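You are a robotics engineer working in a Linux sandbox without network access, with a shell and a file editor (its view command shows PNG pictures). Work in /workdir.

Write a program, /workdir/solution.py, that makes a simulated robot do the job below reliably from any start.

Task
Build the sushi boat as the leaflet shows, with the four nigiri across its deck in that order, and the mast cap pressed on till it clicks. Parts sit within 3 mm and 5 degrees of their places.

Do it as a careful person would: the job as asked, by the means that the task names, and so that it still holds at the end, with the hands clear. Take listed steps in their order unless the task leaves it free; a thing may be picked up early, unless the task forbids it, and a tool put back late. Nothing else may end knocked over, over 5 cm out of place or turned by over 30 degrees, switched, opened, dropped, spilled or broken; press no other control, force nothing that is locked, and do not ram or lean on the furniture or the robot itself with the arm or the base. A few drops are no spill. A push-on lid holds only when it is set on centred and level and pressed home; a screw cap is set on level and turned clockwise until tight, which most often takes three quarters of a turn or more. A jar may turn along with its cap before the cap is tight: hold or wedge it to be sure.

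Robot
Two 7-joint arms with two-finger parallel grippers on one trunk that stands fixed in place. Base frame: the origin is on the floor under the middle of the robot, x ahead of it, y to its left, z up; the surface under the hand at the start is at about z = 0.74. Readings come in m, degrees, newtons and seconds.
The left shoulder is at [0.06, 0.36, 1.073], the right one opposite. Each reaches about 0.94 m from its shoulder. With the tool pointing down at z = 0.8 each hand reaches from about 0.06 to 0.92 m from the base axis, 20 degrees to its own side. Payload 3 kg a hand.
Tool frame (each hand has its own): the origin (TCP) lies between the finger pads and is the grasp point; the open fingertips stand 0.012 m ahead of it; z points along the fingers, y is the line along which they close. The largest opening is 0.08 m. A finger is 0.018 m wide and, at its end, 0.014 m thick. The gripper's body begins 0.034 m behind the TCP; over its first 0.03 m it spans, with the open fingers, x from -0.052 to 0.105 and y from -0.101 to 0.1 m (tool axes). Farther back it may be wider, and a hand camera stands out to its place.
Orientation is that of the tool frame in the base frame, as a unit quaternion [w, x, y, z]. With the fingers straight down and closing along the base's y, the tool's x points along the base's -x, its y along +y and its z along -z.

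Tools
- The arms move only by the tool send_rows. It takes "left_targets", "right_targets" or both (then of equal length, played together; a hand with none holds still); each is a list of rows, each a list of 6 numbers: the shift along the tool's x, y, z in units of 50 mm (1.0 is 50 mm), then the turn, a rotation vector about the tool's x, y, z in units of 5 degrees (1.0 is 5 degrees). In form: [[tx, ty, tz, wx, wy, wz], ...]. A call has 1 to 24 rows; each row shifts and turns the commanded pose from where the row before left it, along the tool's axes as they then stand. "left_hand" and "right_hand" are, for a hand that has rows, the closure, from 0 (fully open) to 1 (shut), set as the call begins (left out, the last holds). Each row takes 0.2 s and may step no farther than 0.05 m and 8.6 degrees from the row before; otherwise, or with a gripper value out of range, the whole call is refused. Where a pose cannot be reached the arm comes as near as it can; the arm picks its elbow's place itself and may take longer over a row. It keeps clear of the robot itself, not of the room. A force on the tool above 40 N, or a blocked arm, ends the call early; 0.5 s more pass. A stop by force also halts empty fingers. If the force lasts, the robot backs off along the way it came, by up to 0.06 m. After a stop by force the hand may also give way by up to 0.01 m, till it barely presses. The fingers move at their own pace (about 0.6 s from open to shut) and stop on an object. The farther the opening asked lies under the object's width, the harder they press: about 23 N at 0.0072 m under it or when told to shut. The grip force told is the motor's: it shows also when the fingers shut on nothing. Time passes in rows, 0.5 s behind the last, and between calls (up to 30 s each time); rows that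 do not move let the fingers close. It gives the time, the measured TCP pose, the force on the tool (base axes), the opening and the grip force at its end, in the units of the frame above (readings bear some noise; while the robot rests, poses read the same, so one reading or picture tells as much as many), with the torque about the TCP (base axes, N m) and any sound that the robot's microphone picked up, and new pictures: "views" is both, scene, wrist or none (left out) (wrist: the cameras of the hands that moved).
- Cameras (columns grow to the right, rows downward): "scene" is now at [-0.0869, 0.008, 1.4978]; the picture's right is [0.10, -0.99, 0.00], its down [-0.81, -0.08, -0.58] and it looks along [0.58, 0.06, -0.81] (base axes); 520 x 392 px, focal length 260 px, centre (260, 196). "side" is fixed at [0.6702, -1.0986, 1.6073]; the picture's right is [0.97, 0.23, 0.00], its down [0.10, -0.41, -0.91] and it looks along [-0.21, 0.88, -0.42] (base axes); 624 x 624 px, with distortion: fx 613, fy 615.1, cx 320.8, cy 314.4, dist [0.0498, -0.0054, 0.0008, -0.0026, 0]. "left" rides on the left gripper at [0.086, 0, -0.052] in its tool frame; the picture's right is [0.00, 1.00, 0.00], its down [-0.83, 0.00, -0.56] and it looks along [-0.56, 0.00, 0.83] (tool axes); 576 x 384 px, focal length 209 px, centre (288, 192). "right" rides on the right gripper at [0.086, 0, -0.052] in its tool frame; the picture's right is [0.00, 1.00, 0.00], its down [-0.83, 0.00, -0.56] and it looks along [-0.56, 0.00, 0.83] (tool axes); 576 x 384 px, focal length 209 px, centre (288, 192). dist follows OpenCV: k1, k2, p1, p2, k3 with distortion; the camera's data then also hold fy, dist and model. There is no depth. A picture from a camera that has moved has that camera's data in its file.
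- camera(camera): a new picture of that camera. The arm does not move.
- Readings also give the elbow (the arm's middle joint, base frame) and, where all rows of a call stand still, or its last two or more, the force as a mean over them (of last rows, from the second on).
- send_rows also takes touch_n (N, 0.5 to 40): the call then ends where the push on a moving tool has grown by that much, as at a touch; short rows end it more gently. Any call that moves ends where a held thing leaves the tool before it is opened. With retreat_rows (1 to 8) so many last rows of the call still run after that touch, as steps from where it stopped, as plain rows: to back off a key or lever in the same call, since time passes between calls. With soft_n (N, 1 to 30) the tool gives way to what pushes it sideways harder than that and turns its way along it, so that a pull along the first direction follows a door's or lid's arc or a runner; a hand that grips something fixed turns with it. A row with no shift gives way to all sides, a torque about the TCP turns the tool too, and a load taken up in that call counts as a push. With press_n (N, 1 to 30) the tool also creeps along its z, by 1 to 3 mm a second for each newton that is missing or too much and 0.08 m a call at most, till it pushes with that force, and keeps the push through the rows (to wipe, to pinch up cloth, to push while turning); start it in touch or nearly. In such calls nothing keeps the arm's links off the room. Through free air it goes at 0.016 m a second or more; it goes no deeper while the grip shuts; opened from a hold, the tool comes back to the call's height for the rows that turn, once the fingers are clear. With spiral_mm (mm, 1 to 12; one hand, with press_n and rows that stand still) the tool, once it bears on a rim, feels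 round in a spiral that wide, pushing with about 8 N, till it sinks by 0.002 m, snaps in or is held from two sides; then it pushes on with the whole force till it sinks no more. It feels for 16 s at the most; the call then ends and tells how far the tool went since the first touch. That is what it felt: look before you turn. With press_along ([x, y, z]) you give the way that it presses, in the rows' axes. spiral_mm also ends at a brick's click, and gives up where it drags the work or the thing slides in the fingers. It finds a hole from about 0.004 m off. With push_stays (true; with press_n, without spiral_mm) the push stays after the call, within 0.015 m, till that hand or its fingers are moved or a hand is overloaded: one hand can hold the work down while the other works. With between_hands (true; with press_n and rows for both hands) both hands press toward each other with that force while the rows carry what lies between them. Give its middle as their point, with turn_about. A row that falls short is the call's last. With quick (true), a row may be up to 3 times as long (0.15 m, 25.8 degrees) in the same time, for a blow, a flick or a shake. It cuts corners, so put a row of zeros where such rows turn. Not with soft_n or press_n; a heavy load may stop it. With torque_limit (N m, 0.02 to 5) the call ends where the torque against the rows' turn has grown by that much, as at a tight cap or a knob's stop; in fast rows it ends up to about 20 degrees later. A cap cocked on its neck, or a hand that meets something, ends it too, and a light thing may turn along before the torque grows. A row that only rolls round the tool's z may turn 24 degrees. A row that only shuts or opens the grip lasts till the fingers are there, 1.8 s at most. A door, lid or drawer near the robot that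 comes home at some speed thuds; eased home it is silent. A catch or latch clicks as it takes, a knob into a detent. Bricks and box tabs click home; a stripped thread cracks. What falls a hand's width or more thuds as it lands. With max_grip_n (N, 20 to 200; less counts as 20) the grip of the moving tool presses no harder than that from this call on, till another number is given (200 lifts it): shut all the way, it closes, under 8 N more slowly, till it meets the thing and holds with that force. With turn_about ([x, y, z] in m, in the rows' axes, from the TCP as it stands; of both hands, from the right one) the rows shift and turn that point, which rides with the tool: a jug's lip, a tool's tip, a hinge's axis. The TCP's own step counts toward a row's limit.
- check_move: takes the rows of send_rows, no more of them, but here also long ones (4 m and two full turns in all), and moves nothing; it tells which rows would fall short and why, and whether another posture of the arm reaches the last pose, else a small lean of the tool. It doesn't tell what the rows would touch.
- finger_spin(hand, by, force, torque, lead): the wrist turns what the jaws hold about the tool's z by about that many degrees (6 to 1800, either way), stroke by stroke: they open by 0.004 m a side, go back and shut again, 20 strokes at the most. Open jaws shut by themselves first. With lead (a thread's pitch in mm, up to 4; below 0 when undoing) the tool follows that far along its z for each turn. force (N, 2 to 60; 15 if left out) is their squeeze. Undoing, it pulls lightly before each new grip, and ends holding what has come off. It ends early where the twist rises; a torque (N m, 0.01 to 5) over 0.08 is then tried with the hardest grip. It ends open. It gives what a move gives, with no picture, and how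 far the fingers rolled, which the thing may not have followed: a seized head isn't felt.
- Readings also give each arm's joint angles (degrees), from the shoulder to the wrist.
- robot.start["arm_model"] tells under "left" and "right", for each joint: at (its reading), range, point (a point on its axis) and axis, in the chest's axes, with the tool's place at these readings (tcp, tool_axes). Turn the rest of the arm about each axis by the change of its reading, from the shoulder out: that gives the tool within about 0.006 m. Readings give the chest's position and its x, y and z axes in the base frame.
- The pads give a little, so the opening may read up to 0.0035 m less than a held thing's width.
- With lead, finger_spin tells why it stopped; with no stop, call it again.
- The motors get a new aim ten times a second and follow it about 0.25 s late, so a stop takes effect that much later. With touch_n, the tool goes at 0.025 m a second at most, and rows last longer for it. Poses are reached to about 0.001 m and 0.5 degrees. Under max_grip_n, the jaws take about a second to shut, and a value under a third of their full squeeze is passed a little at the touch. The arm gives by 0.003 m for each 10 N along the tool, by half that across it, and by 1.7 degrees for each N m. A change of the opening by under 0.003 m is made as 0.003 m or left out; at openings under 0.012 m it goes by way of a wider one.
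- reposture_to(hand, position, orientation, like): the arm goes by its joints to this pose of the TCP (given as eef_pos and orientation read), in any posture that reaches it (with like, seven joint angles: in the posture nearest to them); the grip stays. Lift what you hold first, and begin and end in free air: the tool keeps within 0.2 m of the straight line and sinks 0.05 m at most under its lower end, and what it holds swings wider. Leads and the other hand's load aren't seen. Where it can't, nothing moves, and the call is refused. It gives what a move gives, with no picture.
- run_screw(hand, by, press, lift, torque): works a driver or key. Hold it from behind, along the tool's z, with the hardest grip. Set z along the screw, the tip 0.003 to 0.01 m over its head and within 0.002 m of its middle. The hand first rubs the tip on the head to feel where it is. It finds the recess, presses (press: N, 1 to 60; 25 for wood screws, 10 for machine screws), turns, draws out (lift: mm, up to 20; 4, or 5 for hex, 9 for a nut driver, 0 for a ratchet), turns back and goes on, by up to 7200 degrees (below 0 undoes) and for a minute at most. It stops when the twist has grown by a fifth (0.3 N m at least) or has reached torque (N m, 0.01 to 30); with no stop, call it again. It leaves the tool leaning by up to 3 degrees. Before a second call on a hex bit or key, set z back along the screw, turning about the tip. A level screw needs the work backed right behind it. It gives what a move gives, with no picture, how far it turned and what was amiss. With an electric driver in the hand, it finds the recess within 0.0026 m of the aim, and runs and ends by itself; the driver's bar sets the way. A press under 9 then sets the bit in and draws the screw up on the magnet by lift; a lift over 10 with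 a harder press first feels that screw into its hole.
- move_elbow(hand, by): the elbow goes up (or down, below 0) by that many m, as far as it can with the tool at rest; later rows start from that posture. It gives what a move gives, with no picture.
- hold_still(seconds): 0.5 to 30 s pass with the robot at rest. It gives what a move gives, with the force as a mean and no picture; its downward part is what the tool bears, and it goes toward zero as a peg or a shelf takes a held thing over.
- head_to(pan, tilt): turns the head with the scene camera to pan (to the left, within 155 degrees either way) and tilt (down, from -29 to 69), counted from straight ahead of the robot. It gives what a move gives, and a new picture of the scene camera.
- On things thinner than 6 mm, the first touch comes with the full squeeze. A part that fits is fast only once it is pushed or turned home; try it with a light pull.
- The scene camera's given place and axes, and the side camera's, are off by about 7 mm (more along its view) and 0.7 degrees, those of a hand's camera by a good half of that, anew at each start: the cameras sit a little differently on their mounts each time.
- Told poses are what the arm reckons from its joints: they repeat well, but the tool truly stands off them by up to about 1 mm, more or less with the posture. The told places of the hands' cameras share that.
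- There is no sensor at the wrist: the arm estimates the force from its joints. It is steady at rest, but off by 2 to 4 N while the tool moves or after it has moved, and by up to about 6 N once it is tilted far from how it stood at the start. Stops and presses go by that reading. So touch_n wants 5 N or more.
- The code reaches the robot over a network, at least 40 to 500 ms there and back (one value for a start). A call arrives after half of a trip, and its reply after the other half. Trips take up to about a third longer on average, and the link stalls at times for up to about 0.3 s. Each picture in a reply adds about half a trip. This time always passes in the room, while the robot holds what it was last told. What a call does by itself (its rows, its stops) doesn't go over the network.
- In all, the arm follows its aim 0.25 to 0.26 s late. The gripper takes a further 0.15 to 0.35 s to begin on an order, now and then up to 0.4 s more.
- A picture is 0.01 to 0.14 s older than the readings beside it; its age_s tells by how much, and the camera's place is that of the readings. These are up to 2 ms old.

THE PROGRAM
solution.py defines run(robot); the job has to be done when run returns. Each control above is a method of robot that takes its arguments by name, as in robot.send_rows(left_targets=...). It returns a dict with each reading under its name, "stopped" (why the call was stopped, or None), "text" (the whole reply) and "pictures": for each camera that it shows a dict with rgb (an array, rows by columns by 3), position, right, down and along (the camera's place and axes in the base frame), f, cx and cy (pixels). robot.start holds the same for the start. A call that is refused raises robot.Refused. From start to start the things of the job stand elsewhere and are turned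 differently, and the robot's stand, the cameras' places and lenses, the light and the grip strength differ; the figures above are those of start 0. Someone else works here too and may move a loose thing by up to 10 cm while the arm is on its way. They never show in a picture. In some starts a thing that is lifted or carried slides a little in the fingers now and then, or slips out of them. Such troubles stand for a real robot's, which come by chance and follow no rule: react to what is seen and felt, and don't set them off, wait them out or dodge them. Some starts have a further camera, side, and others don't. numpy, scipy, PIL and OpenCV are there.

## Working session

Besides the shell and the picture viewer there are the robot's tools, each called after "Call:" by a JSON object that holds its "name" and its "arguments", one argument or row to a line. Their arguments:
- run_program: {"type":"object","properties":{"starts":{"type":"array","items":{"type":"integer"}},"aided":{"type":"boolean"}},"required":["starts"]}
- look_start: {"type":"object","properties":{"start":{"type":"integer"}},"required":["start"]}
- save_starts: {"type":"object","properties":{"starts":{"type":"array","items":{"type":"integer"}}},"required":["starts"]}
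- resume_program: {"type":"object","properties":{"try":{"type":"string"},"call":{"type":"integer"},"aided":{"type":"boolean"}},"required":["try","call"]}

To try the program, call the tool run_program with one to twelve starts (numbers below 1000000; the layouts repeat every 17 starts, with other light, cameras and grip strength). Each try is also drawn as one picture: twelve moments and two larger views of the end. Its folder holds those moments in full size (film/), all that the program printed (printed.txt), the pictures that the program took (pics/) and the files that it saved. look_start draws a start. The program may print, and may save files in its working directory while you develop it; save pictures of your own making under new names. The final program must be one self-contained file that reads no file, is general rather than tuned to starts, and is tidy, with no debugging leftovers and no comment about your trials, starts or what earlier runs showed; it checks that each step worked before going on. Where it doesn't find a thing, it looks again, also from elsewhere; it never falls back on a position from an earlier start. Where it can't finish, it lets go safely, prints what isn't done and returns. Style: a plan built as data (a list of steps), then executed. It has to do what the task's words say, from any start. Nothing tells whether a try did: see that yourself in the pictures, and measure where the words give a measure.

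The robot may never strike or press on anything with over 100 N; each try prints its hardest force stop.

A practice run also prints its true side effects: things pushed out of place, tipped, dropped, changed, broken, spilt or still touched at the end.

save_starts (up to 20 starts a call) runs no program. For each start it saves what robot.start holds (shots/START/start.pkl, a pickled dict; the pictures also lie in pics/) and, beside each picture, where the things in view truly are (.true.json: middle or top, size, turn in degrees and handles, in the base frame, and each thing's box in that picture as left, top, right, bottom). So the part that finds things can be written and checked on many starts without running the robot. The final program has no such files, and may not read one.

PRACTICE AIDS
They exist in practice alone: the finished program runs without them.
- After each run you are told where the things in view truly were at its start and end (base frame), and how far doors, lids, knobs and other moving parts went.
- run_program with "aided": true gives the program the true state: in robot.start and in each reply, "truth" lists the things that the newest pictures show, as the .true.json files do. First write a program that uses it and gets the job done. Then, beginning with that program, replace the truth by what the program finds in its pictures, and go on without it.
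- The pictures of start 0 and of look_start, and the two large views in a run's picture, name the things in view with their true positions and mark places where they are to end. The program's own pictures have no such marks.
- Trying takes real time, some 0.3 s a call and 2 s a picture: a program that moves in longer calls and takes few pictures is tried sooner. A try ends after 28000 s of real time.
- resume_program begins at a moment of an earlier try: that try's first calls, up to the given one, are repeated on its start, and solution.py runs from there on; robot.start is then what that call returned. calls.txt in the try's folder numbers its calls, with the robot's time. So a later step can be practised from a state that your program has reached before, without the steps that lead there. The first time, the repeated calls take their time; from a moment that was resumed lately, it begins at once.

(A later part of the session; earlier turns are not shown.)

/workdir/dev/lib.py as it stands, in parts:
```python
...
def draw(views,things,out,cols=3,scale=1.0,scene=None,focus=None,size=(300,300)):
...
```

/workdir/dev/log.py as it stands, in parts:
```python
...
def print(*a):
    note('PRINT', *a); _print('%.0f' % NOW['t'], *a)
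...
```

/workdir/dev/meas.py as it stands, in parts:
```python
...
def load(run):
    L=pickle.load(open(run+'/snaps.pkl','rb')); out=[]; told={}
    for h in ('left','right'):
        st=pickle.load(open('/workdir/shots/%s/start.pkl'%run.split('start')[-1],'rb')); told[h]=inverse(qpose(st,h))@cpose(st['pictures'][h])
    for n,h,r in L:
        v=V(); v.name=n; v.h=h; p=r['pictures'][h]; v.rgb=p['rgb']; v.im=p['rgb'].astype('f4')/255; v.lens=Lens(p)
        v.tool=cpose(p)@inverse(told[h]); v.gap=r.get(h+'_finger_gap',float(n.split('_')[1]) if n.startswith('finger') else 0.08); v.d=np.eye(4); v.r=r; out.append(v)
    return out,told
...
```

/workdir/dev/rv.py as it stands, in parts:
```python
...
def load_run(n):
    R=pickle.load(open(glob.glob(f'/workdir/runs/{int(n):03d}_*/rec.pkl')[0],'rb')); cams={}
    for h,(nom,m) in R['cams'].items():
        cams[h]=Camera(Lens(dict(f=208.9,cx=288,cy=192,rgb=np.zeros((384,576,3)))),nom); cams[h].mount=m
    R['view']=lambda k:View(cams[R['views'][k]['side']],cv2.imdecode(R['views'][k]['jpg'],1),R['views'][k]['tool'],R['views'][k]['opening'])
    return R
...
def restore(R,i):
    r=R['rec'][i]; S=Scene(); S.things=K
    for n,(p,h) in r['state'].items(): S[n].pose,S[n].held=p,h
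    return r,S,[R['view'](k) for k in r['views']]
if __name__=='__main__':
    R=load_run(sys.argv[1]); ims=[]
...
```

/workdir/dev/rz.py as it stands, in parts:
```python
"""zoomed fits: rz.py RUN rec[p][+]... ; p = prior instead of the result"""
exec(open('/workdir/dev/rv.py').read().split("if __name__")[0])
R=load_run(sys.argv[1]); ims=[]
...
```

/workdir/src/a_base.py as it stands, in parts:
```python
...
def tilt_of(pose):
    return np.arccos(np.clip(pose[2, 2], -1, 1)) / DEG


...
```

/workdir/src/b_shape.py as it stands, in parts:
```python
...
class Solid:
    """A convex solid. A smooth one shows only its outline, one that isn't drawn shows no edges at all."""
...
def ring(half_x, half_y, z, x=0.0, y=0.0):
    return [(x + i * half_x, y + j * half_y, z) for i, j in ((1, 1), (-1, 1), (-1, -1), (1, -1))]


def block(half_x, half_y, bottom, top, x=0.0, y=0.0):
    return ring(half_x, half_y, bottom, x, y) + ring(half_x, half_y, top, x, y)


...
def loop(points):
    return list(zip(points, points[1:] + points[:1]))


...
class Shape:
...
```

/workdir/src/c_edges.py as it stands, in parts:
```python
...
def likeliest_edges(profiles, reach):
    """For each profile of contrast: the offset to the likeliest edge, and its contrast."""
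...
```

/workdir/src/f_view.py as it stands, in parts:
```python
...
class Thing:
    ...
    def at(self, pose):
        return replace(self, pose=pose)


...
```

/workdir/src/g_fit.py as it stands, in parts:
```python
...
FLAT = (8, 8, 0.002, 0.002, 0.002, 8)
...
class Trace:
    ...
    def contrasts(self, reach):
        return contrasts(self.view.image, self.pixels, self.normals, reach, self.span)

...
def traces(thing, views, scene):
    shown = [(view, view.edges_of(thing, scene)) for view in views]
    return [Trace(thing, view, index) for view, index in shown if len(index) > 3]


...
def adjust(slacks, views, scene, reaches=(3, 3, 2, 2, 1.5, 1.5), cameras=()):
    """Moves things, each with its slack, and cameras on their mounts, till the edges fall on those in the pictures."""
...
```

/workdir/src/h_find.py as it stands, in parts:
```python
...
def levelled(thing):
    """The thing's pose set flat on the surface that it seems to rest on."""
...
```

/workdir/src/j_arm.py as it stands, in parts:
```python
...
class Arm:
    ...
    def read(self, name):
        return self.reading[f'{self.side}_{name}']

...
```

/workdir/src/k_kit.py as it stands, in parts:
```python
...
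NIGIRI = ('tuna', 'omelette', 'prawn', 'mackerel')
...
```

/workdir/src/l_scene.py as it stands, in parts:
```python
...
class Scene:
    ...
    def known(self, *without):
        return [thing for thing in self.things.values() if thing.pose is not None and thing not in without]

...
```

View /workdir/v/d.png

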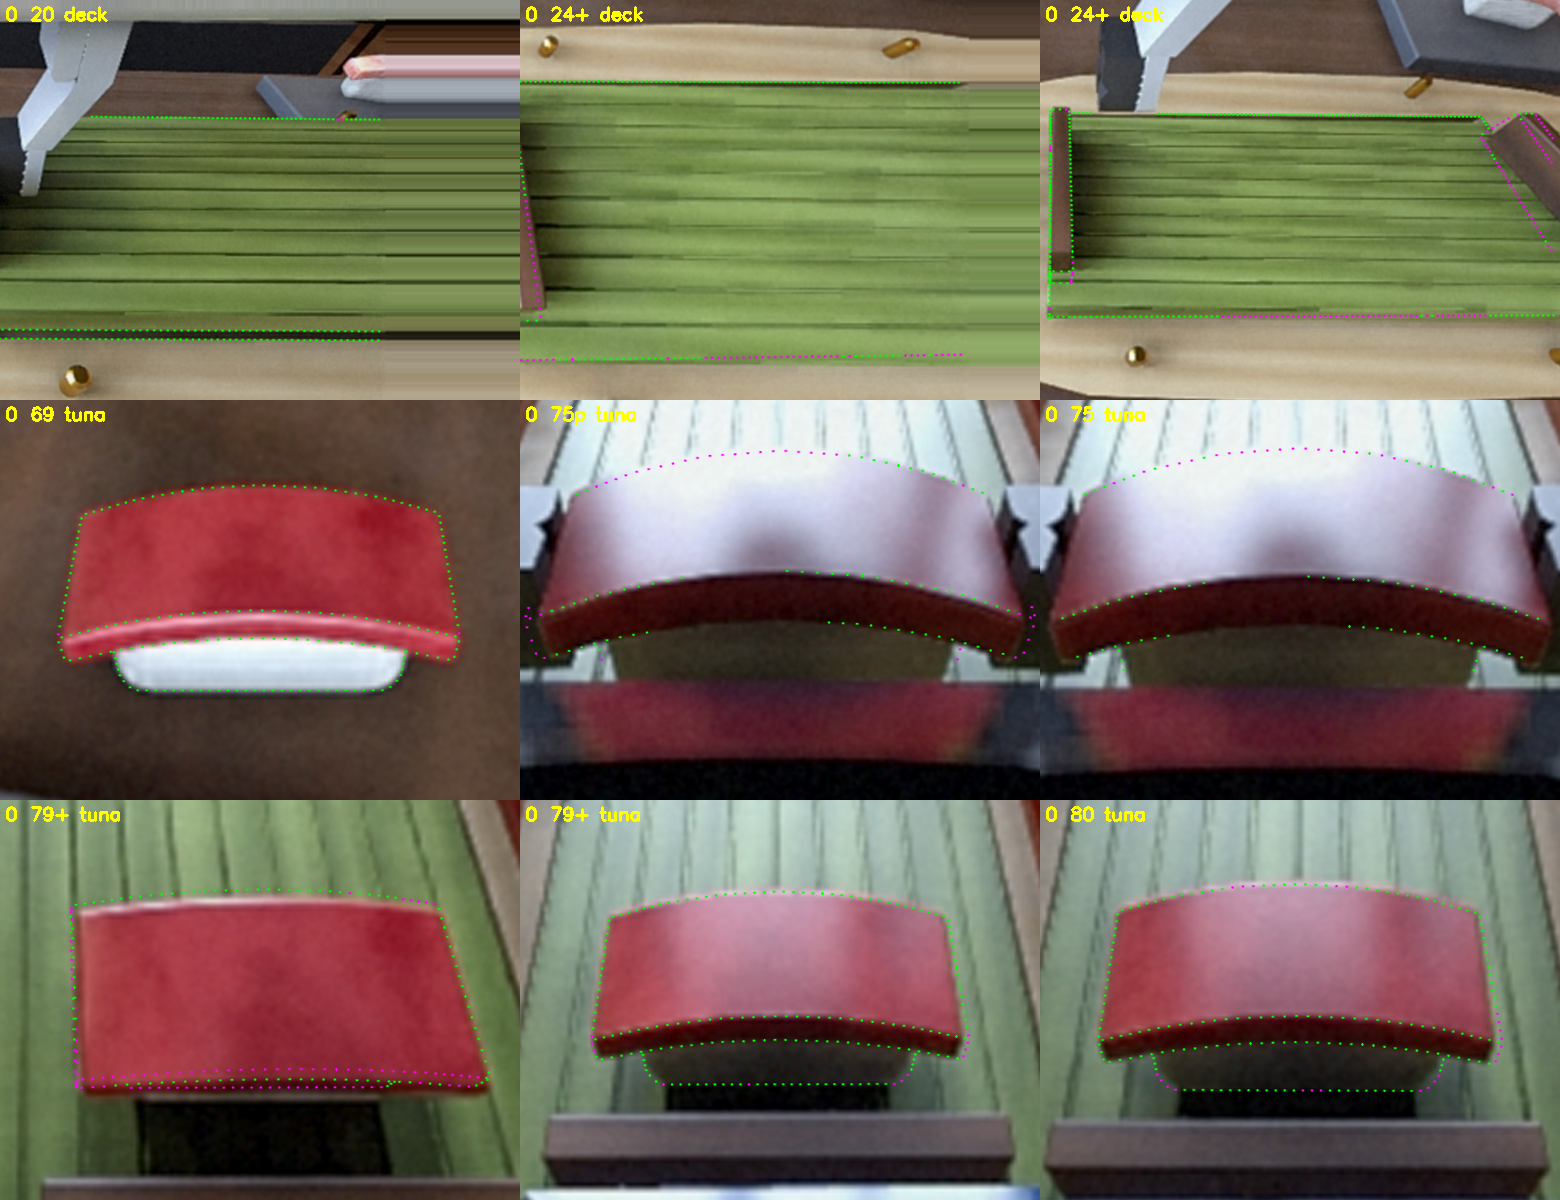

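```bash
cd /workdir; python - <<'E'
import json,glob,collections
S=collections.defaultdict(collections.Counter)
for f in glob.glob('shots/*/pics/*.true.json'):
    d=json.load(open(f)); d=d if isinstance(d,list) else d.get('things',d)
    for t in d: S[t['name']][tuple(round(x*1000) for x in t['size'])]+=1
for k,v in S.items(): print(k,dict(v.most_common(4)))
E
```

```text
boat hull {(452, 152, 85): 68}
bamboo deck {(209, 95, 28): 68}
boat cabin {(44, 44, 46): 68}
cabin roof {(54, 54, 33): 68}
boat railing {(174, 12, 25): 136}
boat mast {(18, 18, 181): 68}
boat sail {(92, 14, 86): 68}
tuna nigiri {(27, 60, 26): 68}
omelette nigiri {(27, 60, 26): 68}
prawn nigiri {(27, 60, 26): 68}
mackerel nigiri {(27, 60, 26): 68}
mast cap {(19, 19, 27): 68}
sushi slate {(230, 90, 12): 68}
sushi boat leaflet {(420, 193, 265): 48}
```

```bash
cd /workdir; export OMP_NUM_THREADS=1 OPENBLAS_NUM_THREADS=1; cat > dev/shp.py <<'E'
"""shape calibration on close views of resting things"""
exec(open('/workdir/dev/rv.py').read().split("if __name__")[0])
def items(run,names,kinds=('spot','refit')):
    R=load_run(run); out=[]
    for i,r in enumerate(R['rec']):
        if r['name'] in names and len(r['views'])==2 and r['result'][0] is not None and not r['state'][r['name']][1] and r['kind'] in kinds:
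            r,S,V=restore(R,i); t=S[r['name']].at(r['result'][0])
            others=[o.at(o.pose) for o in S.known(S[r['name']])]
            if tilt_of(t.pose)>6 and t.name!='cap': continue
            t.pose=levelled(t); adjust({t:FLAT},V,others); out.append((run,i,t,V,others))
    return out
def score(its,make,p,show=False):
    tot=[]; cache={}
    for run,i,t,V,others in its:
        if t.name not in cache: cache[t.name]=make(t.name,**p)
        u=replace(t,shape=cache[t.name]); adjust({u:FLAT},V,others,(2,1.5))
        w=[]
        for tr in traces(u,V,others):
            o,c=likeliest_edges(tr.contrasts(2.5),2); w.append(np.minimum(1,c/.15)*np.exp(-.5*(o/.7)**2))
        tot.append(np.concatenate(w).mean())
    return np.array(tot)
def optimise(its,make,p,steps=(.5,.25),keys=None):
    best=score(its,make,p).mean(); print('start',round(best,3))
    for st in steps:
        for k in keys or p:
            for sg in (1,-1):
                moved=False
                while True:
                    q={**p,k:round(p[k]+sg*st,2)}; s=score(its,make,q).mean()
                    if s<=best+5e-4: break
                    p,best,moved=q,s,True
                if moved: break
        print(st,round(best,3),p,flush=True)
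    return p
E
cat > dev/q3.py <<'E'
exec(open('/workdir/dev/shp.py').read())
def make(colour,L=29.8,L2=29.8,top=25.5,drop=6.3,und=19.2,ud=5.7,w=13.2,rw=11,rl=23.4,rb=2.5,rc=2.5):
    t=[(L*u,top-drop*u*u) for u in np.linspace(-1,1,7)]; un=[(L2*u,und-ud*u*u) for u in np.linspace(-1,1,7)]
    solids=[Solid([(x,y,z) for x in (-w,w) for y,z in t[k:k+2]+un[k:k+2]],colour,drawn=False) for k in range(6)]
    solids.append(Solid(ring(rw-rc,rl-rc,0)+block(rw,rl-rc,rb,20)+block(rw-rc,rl,rb,20),'rice',smooth=True))
    if colour=='omelette': solids.append(Solid(block(13.5,5,18,26)+ring(11.3,5,2),'walnut',drawn=False))
    lines=[e for x in (-w,w) for e in loop([(x,y,z) for y,z in t+un[::-1]])]+[((-w,y,z),(w,y,z)) for y,z in (t[0],t[-1],un[0],un[-1])]
    return Shape(solids,lines)
import inspect
p={k:v.default for k,v in list(inspect.signature(make).parameters.items())[1:]}
its=items(22,NIGIRI); print([(i[1],i[2].name) for i in its])
print(score(its,make,p)); p=optimise(its,make,p); print(score(its,make,p))
ims=[]
for run,i,t,V,o in its:
    if i in (69,101,102,112,114,124,125,135,113):
        u=replace(t,shape=make(t.name,**p)); adjust({u:FLAT},V,o); ims.append(draw(V[-1:],[u],None,1,4.5,o,u,(520,330)))
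cv2.imwrite('/workdir/v/d.png',np.vstack([np.hstack(ims[i:i+3]) for i in range(0,9,3)]))
E
time python dev/q3.py
```

```text
[(69, 'tuna'), (79, 'tuna'), (80, 'tuna'), (90, 'tuna'), (91, 'tuna'), (101, 'tuna'), (102, 'omelette'), (112, 'omelette'), (113, 'prawn'), (114, 'prawn'), (124, 'prawn'), (125, 'mackerel'), (135, 'mackerel')]
[0.64 0.57 0.58 0.56 0.53 0.58 0.73 0.69 0.83 0.75 0.78 0.56 0.56]
start 0.643
0.5 0.65 {'L': 29.8, 'L2': 29.8, 'top': 25.5, 'drop': 6.3, 'und': 19.2, 'ud': 5.7, 'w': 13.2, 'rw': 11.5, 'rl': 22.9, 'rb': 2.5, 'rc': 2.5}
0.25 0.663 {'L': 29.8, 'L2': 29.8, 'top': 25.5, 'drop': 6.55, 'und': 19.45, 'ud': 5.95, 'w': 12.95, 'rw': 11.75, 'rl': 22.9, 'rb': 3.0, 'rc': 2.75}
[0.73 0.58 0.57 0.58 0.54 0.59 0.72 0.74 0.72 0.76 0.83 0.65 0.6 ]
real	0m17.566s
user	0m16.596s
sys	0m0.229s
```

View /workdir/v/d.png

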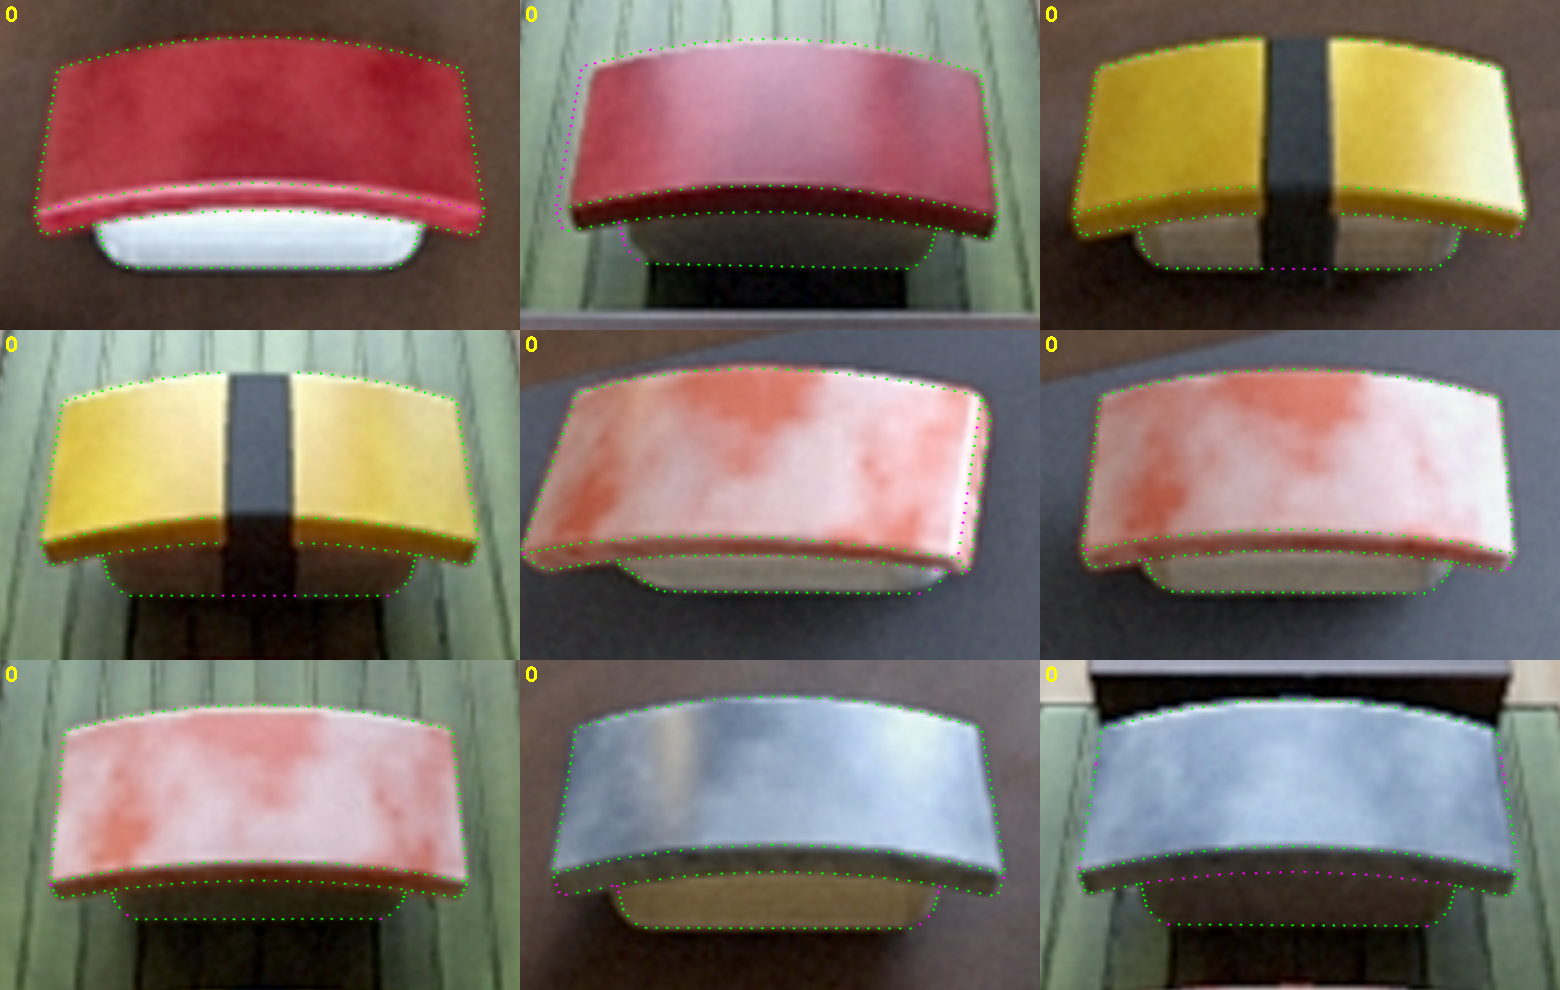

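```bash
cd /workdir && wc -l src/*.py dev/log.py && cat src/a_base.py src/b_shape.py src/c_edges.py
```

```text
   98 src/a_base.py
  172 src/b_shape.py
   71 src/c_edges.py
   46 src/c_hues.py
   83 src/d_chain.py
  111 src/e_parts.py
  100 src/f_view.py
  119 src/g_fit.py
  170 src/h_find.py
  194 src/j_arm.py
   72 src/k_kit.py
   54 src/l_scene.py
   99 src/m_plan.py
  383 src/n_job.py
  122 dev/log.py
 1894 total
"""Builds the sushi boat with two arms, guided by the cameras on the hands.

Each part is a small solid model. Colour proposes where a part may lie, and fitting the model's edges
to the pictures gives its pose. Grips and paths are chosen by trying them against all the models.
"""
import itertools
from collections.abc import Callable
from contextlib import suppress
from dataclasses import dataclass, replace
from functools import cached_property, lru_cache
from operator import attrgetter, itemgetter

import cv2
import numpy as np
from scipy.ndimage import gaussian_filter1d
from scipy.spatial import ConvexHull, cKDTree
from scipy.spatial.transform import Rotation

MM = 0.001
DEG = np.pi / 180
TABLE = 0.74
UP = np.array([0.0, 0.0, 1.0])


class Setback(Exception):
    """A step cannot go on as planned."""


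# ---------------------------------------------------------------- poses (4 x 4 matrices)

def shift(x=0.0, y=0.0, z=0.0):
    pose = np.eye(4)
    pose[:3, 3] = x, y, z
    return pose


def turn(axis, degrees):
    pose = np.eye(4)
    pose[:3, :3] = Rotation.from_euler(axis, degrees, degrees=True).as_matrix()
    return pose


def from_axes(position, axes):
    pose = shift(*position)
    pose[:3, :3] = Rotation.from_matrix(np.array(axes).T).as_matrix()
    return pose


def from_vector(vector):
    """The pose given by a shift and a rotation vector."""
    pose = shift(*vector[:3])
    pose[:3, :3] = Rotation.from_rotvec(vector[3:]).as_matrix()
    return pose


def to_vector(pose):
    return np.r_[pose[:3, 3], Rotation.from_matrix(pose[:3, :3]).as_rotvec()]


def inverse(pose):
    result = np.eye(4)
    result[:3, :3] = pose[:3, :3].T
    result[:3, 3] = -pose[:3, :3].T @ pose[:3, 3]
    return result


def apply(pose, points):
    return np.asarray(points) @ pose[:3, :3].T + pose[:3, 3]


def apart(first, second):
    """Distance (m) and angle (degrees) between two poses."""
    vector = to_vector(inverse(first) @ second)
    return np.linalg.norm(vector[:3]), np.linalg.norm(vector[3:]) / DEG


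def line(start, end, stride, swing):
    """Poses from start to end, both included, in steps of at most stride (m) and swing (degrees)."""
    distance, angle = apart(start, end)
    count = int(np.ceil(max(distance / stride, angle / swing, 1)))
    vector = to_vector(inverse(start) @ end)
    return [start @ from_vector(vector * k / count) for k in range(count + 1)]


def raised(pose, height):
    return shift(z=height) @ pose


def tilt_of(pose):
    return np.arccos(np.clip(pose[2, 2], -1, 1)) / DEG


def unit(vectors):
    vectors = np.asarray(vectors, float)
    return vectors / np.maximum(np.linalg.norm(vectors, axis=-1, keepdims=True), 1e-12)


POINT_DOWN = turn('y', 180)


# ---------------------------------------------------------------- shapes (unions of convex solids, sizes in mm)

class Solid:
    """A convex solid. A smooth one shows only its outline, one that isn't drawn shows no edges at all."""

    def __init__(self, corners, colour=None, smooth=False, drawn=True):
        self.corners = np.array(corners, float) * MM
        self.colour, self.smooth, self.drawn = colour, smooth, drawn
        self.hull = ConvexHull(self.corners)
        first = np.unique(np.round(self.hull.equations * [1, 1, 1, 100], 4), axis=0, return_index=True)[1]
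        self.planes = self.hull.equations[first]
        self.middle = (self.corners.min(axis=0) + self.corners.max(axis=0)) / 2
        self.radius = np.linalg.norm(self.corners - self.middle, axis=1).max()

    def edges(self):
        """The ends of each edge and the normals of the faces on its two sides."""
        normals = self.hull.equations[:, :3]
        for face, neighbours in enumerate(self.hull.neighbors):
            for k, other in enumerate(neighbours):
                if self.drawn and other > face and normals[face] @ normals[other] < 0.9995:
                    yield *self.corners[np.delete(self.hull.simplices[face], k)], normals[face], normals[other]

    def surface(self, spacing):
        """Points all over the faces, each followed by its normal."""
        rows = []
        for triangle, plane in zip(self.corners[self.hull.simplices], self.hull.equations):
            count = int(np.linalg.norm(triangle - np.roll(triangle, 1, axis=0), axis=1).max() / spacing * 1.5) + 1
            i, j = np.nonzero(np.add.outer(np.arange(count + 1), np.arange(count + 1)) <= count)
            points = np.c_[i, j, count - i - j] / count @ triangle
            rows.append(np.c_[points, np.tile(plane[:3], (len(points), 1))])
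        rows = np.vstack(rows)
        return rows[np.unique(np.round(rows * np.repeat([1 / spacing, 1], 3)), axis=0, return_index=True)[1]]

    def hides(self, points, eye):
        """Which of the lines from the points to the eye pass through the solid."""
        hidden = np.zeros(len(points), bool)
        near = passes_near(points, eye, self.middle, self.radius)
        if near.any():
            start = points[near] @ self.planes[:, :3].T + self.planes[:, 3] + 0.05 * MM
            end = self.planes[:, :3] @ eye + self.planes[:, 3]
            crossing = start / np.where(np.abs(start - end) < 1e-12, 1e-12, start - end)
            enter = np.where(start > end, crossing, 0).max(axis=1, initial=0)
            leave = np.where(start <= end, crossing, 1).min(axis=1, initial=1)
            hidden[near] = (enter < leave) & ~((start > 0) & (end > 0)).any(axis=1)
        return hidden


def passes_near(points, eye, middle, radius):
    offset = middle - eye
    return offset @ offset - (unit(points - eye) @ offset) ** 2 < radius ** 2


def ring(half_x, half_y, z, x=0.0, y=0.0):
    return [(x + i * half_x, y + j * half_y, z) for i, j in ((1, 1), (-1, 1), (-1, -1), (1, -1))]


def block(half_x, half_y, bottom, top, x=0.0, y=0.0):
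    return ring(half_x, half_y, bottom, x, y) + ring(half_x, half_y, top, x, y)


def prism(outline, *heights):
    return [(x, y, z) for x, y in outline for z in heights]


def lathe(profile, x=0.0, y=0.0):
    angles = np.arange(16) * np.pi / 8
    return [(x + r * np.cos(a), y + r * np.sin(a), z) for r, z in profile for a in angles]


def mirrored(half):
    return half + [(x, -y) for x, y in half[::-1]]


def loop(points):
    return list(zip(points, points[1:] + points[:1]))


class Edges:
    """Points along the edges of a shape, with their directions."""

    def __init__(self, shape):
        edges = [(*edge, solid.smooth) for solid in shape.solids for edge in solid.edges()]
        edges += [(np.array(start) * MM, np.array(end) * MM, UP, UP, False) for start, end in shape.lines]
        rows = []
        for number, (start, end, left, right, smooth) in enumerate(edges):
            count = max(1, int(np.linalg.norm(end - start) / (shape.spacing / 2)))
            for fraction in (np.arange(count) + 0.5) / count:
                rows.append([*(start + fraction * (end - start)), *unit(end - start), *left, *right,
                             smooth and left @ right > 0.6, left is right, number])
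        rows = np.array(rows)
        rows = rows[(rows[:, 13] > 0) | self.exposed(shape, rows[:, :3], rows[:, 3:6], rows[:, 6:9])]
        self.points, self.tangents, self.left, self.right = (rows[:, k:k + 3] for k in (0, 3, 6, 9))
        self.rounded, self.painted, self.numbers = rows[:, 12] > 0, rows[:, 13] > 0, rows[:, 14]

    @staticmethod
    def exposed(shape, points, tangents, normals):
        """False where an edge of one solid is buried in another or flush with it."""
        angles = (np.arange(48)[:, None] + 0.5) * np.pi / 24
        circle = normals[:, None] * np.cos(angles) + np.cross(tangents, normals)[:, None] * np.sin(angles)
        filled = (shape.depth(points[:, None] + 0.2 * MM * circle) < 1e-9).sum(axis=1)
        return (filled != 24) & (filled < 44)

    def facing(self, eye):
        """Which of the points can show as an edge from the eye."""
        rays = eye - self.points
        left, right = (self.left * rays).sum(axis=1) > 0, (self.right * rays).sum(axis=1) > 0
        return np.where(self.rounded, left != right, left | right | self.painted)


class Skin:
    """Points on the surface of a shape, with their normals and colours."""

    def __init__(self, shape):
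        parts = [solid.surface(shape.spacing) for solid in shape.solids]
        rows = np.vstack(parts)
        colours = np.repeat([solid.colour or '' for solid in shape.solids], [len(part) for part in parts])
        outside = shape.depth(rows[:, :3] + 0.3 * MM * rows[:, 3:]) > 0
        self.points, self.normals, self.colours = rows[outside, :3], rows[outside, 3:], colours[outside]


class Shape:
    def __init__(self, solids, lines=(), spacing=3.0):
        self.solids, self.lines, self.spacing = solids, lines, spacing * MM
        self.corners = np.vstack([solid.corners for solid in solids])
        self.low, self.high = self.corners.min(axis=0), self.corners.max(axis=0)
        self.middle = (self.low + self.high) / 2
        self.radius = np.linalg.norm(self.corners - self.middle, axis=1).max()
        self.planes = np.vstack([solid.planes for solid in solids])
        self.starts = np.cumsum([0] + [len(solid.planes) for solid in solids[:-1]])

    @cached_property
    def edges(self):
        return Edges(self)

    @cached_property
    def skin(self):
        return Skin(self)

    @cached_property
    def probes(self):
        """Indices of a few hundred points of the skin whose colours stand out from the table."""
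        index = np.flatnonzero(~np.isin(self.skin.colours, ['', 'walnut', 'cloth']))
        return np.random.default_rng(0).permutation(index)[:240]

    def depth(self, points):
        """How far points are outside the shape (a lower bound), negative inside."""
        heights = points @ self.planes[:, :3].T + self.planes[:, 3]
        return np.maximum.reduceat(heights, self.starts, axis=-1).min(axis=-1)

    def contains(self, points, margin):
        inside = ((points > self.low - margin) & (points < self.high + margin)).all(axis=-1)
        batches = np.array_split(points[inside], inside.sum() // 5000 + 1)
        inside[inside] = np.concatenate([self.depth(batch) < margin for batch in batches])
        return inside

    def hides(self, points, eye):
        hidden = np.zeros(len(points), bool)
        near = passes_near(points, eye, self.middle, self.radius)
        if near.any():
            hidden[near] = np.any([solid.hides(points[near], eye) for solid in self.solids], axis=0)
        return hidden

    def lowest(self, pose):
        return apply(pose, self.corners)[:, 2].min()

    def clearance(self, pose, obstacles, limit=0.03):
        """The distance, up to the limit, from the shape at this pose to the table and to a cloud of points."""
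        local = apply(inverse(pose), obstacles)
        near = local[((local > self.low - limit) & (local < self.high + limit)).all(axis=1)]
        return min(self.depth(near).min() if len(near) else limit, self.lowest(pose) - TABLE + MM, limit)


# ---------------------------------------------------------------- fitting edges to pictures

def sample(image, pixels):
    """The image at sub-pixel places (an array whose last axis is column, row)."""
    flat = pixels.reshape(-1, 2).astype(np.float32)
    padded = np.vstack([flat, np.zeros((-len(flat) % 1000 + 1000, 2), np.float32)]).reshape(-1, 1000, 2)
    values = cv2.remap(image, padded[..., 0], padded[..., 1], cv2.INTER_LINEAR, borderMode=cv2.BORDER_REPLICATE)
    return values.reshape(-1, *image.shape[2:])[:len(flat)].reshape(*pixels.shape[:-1], *image.shape[2:])


class Lens:
    def __init__(self, picture):
        self.focal = picture['f']
        self.centre = np.array([picture['cx'], picture['cy']]) - 0.5
        self.size = np.array(picture['rgb'].shape[1::-1])

    def project(self, points):
        """Pixels of points that are given in the camera's frame."""
        return self.centre + self.focal * points[..., :2] / np.maximum(points[..., 2:], 1e-3)

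    def covers(self, points, border=4):
        pixels = self.project(points)
        return (points[..., 2] > 0.02) & ((pixels > border) & (pixels < self.size - 1 - border)).all(axis=-1)


def edge_normals(points, tangents, lens):
    pixels = lens.project(points)
    along = unit(lens.project(points + 1e-4 * tangents) - pixels)
    return pixels, np.c_[-along[:, 1], along[:, 0]]


def crowded(pixels, normals, numbers):
    """Which edge points have another edge running so close by that the two blur together."""
    result = np.zeros(len(pixels), bool)
    first, second = cKDTree(pixels).query_pairs(4.0, output_type='ndarray').T
    across = np.abs(((pixels[first] - pixels[second]) * normals[first]).sum(axis=1))
    close = ((numbers[first] != numbers[second]) & (across > 0.35) & (across < 2.6)
             & (np.abs((normals[first] * normals[second]).sum(axis=1)) > 0.9))
    result[first[close]] = result[second[close]] = True
    return result


def contrasts(image, pixels, normals, reach, span):
    """The step in colour along each normal, at every half pixel within reach. Lines narrower than span don't count."""
    extra = int(np.clip(round(span - 1.5), 0, 6))
    offsets = np.arange(-2 * reach - 1.5 - extra, 2 * reach + 1.6 + extra) / 2
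    along = np.c_[normals[:, 1], -normals[:, 0]]
    places = pixels[:, None] + offsets[:, None] * normals[:, None]
    profile = sum(sample(image, places + aside * along[:, None]) for aside in (-1.2, 0, 1.2)) / 3
    wide = profile[:, 3 + 2 * extra:] - profile[:, :-3 - 2 * extra]
    narrow = (profile[:, 3:] - profile[:, :-3])[:, extra:extra + wide.shape[1]]
    return np.sqrt(np.clip(np.einsum('ijk,ijk->ij', narrow, wide), 0, 2 * np.einsum('ijk,ijk->ij', narrow, narrow)))


def likeliest_edges(profiles, reach):
    """For each profile of contrast: the offset to the likeliest edge, and its contrast."""
    offsets = np.arange(-reach, reach + 0.1, 0.5)
    before, middle, after = profiles[:, :-2], profiles[:, 1:-1], profiles[:, 2:]
    peaks = np.where((middle >= before) & (middle > after), middle, 0)
    best = np.arange(len(peaks)), (peaks * np.exp(-0.5 * (offsets / (0.7 * reach)) ** 2)).argmax(axis=1)
    bend = np.minimum(before[best] - 2 * middle[best] + after[best], -1e-9)
    fine = np.clip(0.25 * (before[best] - after[best]) / bend, -0.25, 0.25)
    return offsets[best[1]] + fine, peaks[best]


def pixel_slopes(points, normals, lens):
    """How far an edge moves across itself (pixels) per shift of its points in the camera's frame."""
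    sideways = (normals * points[:, :2]).sum(axis=1) / points[:, 2]
    return np.c_[normals, -sideways] * lens.focal / points[:, 2:]
```

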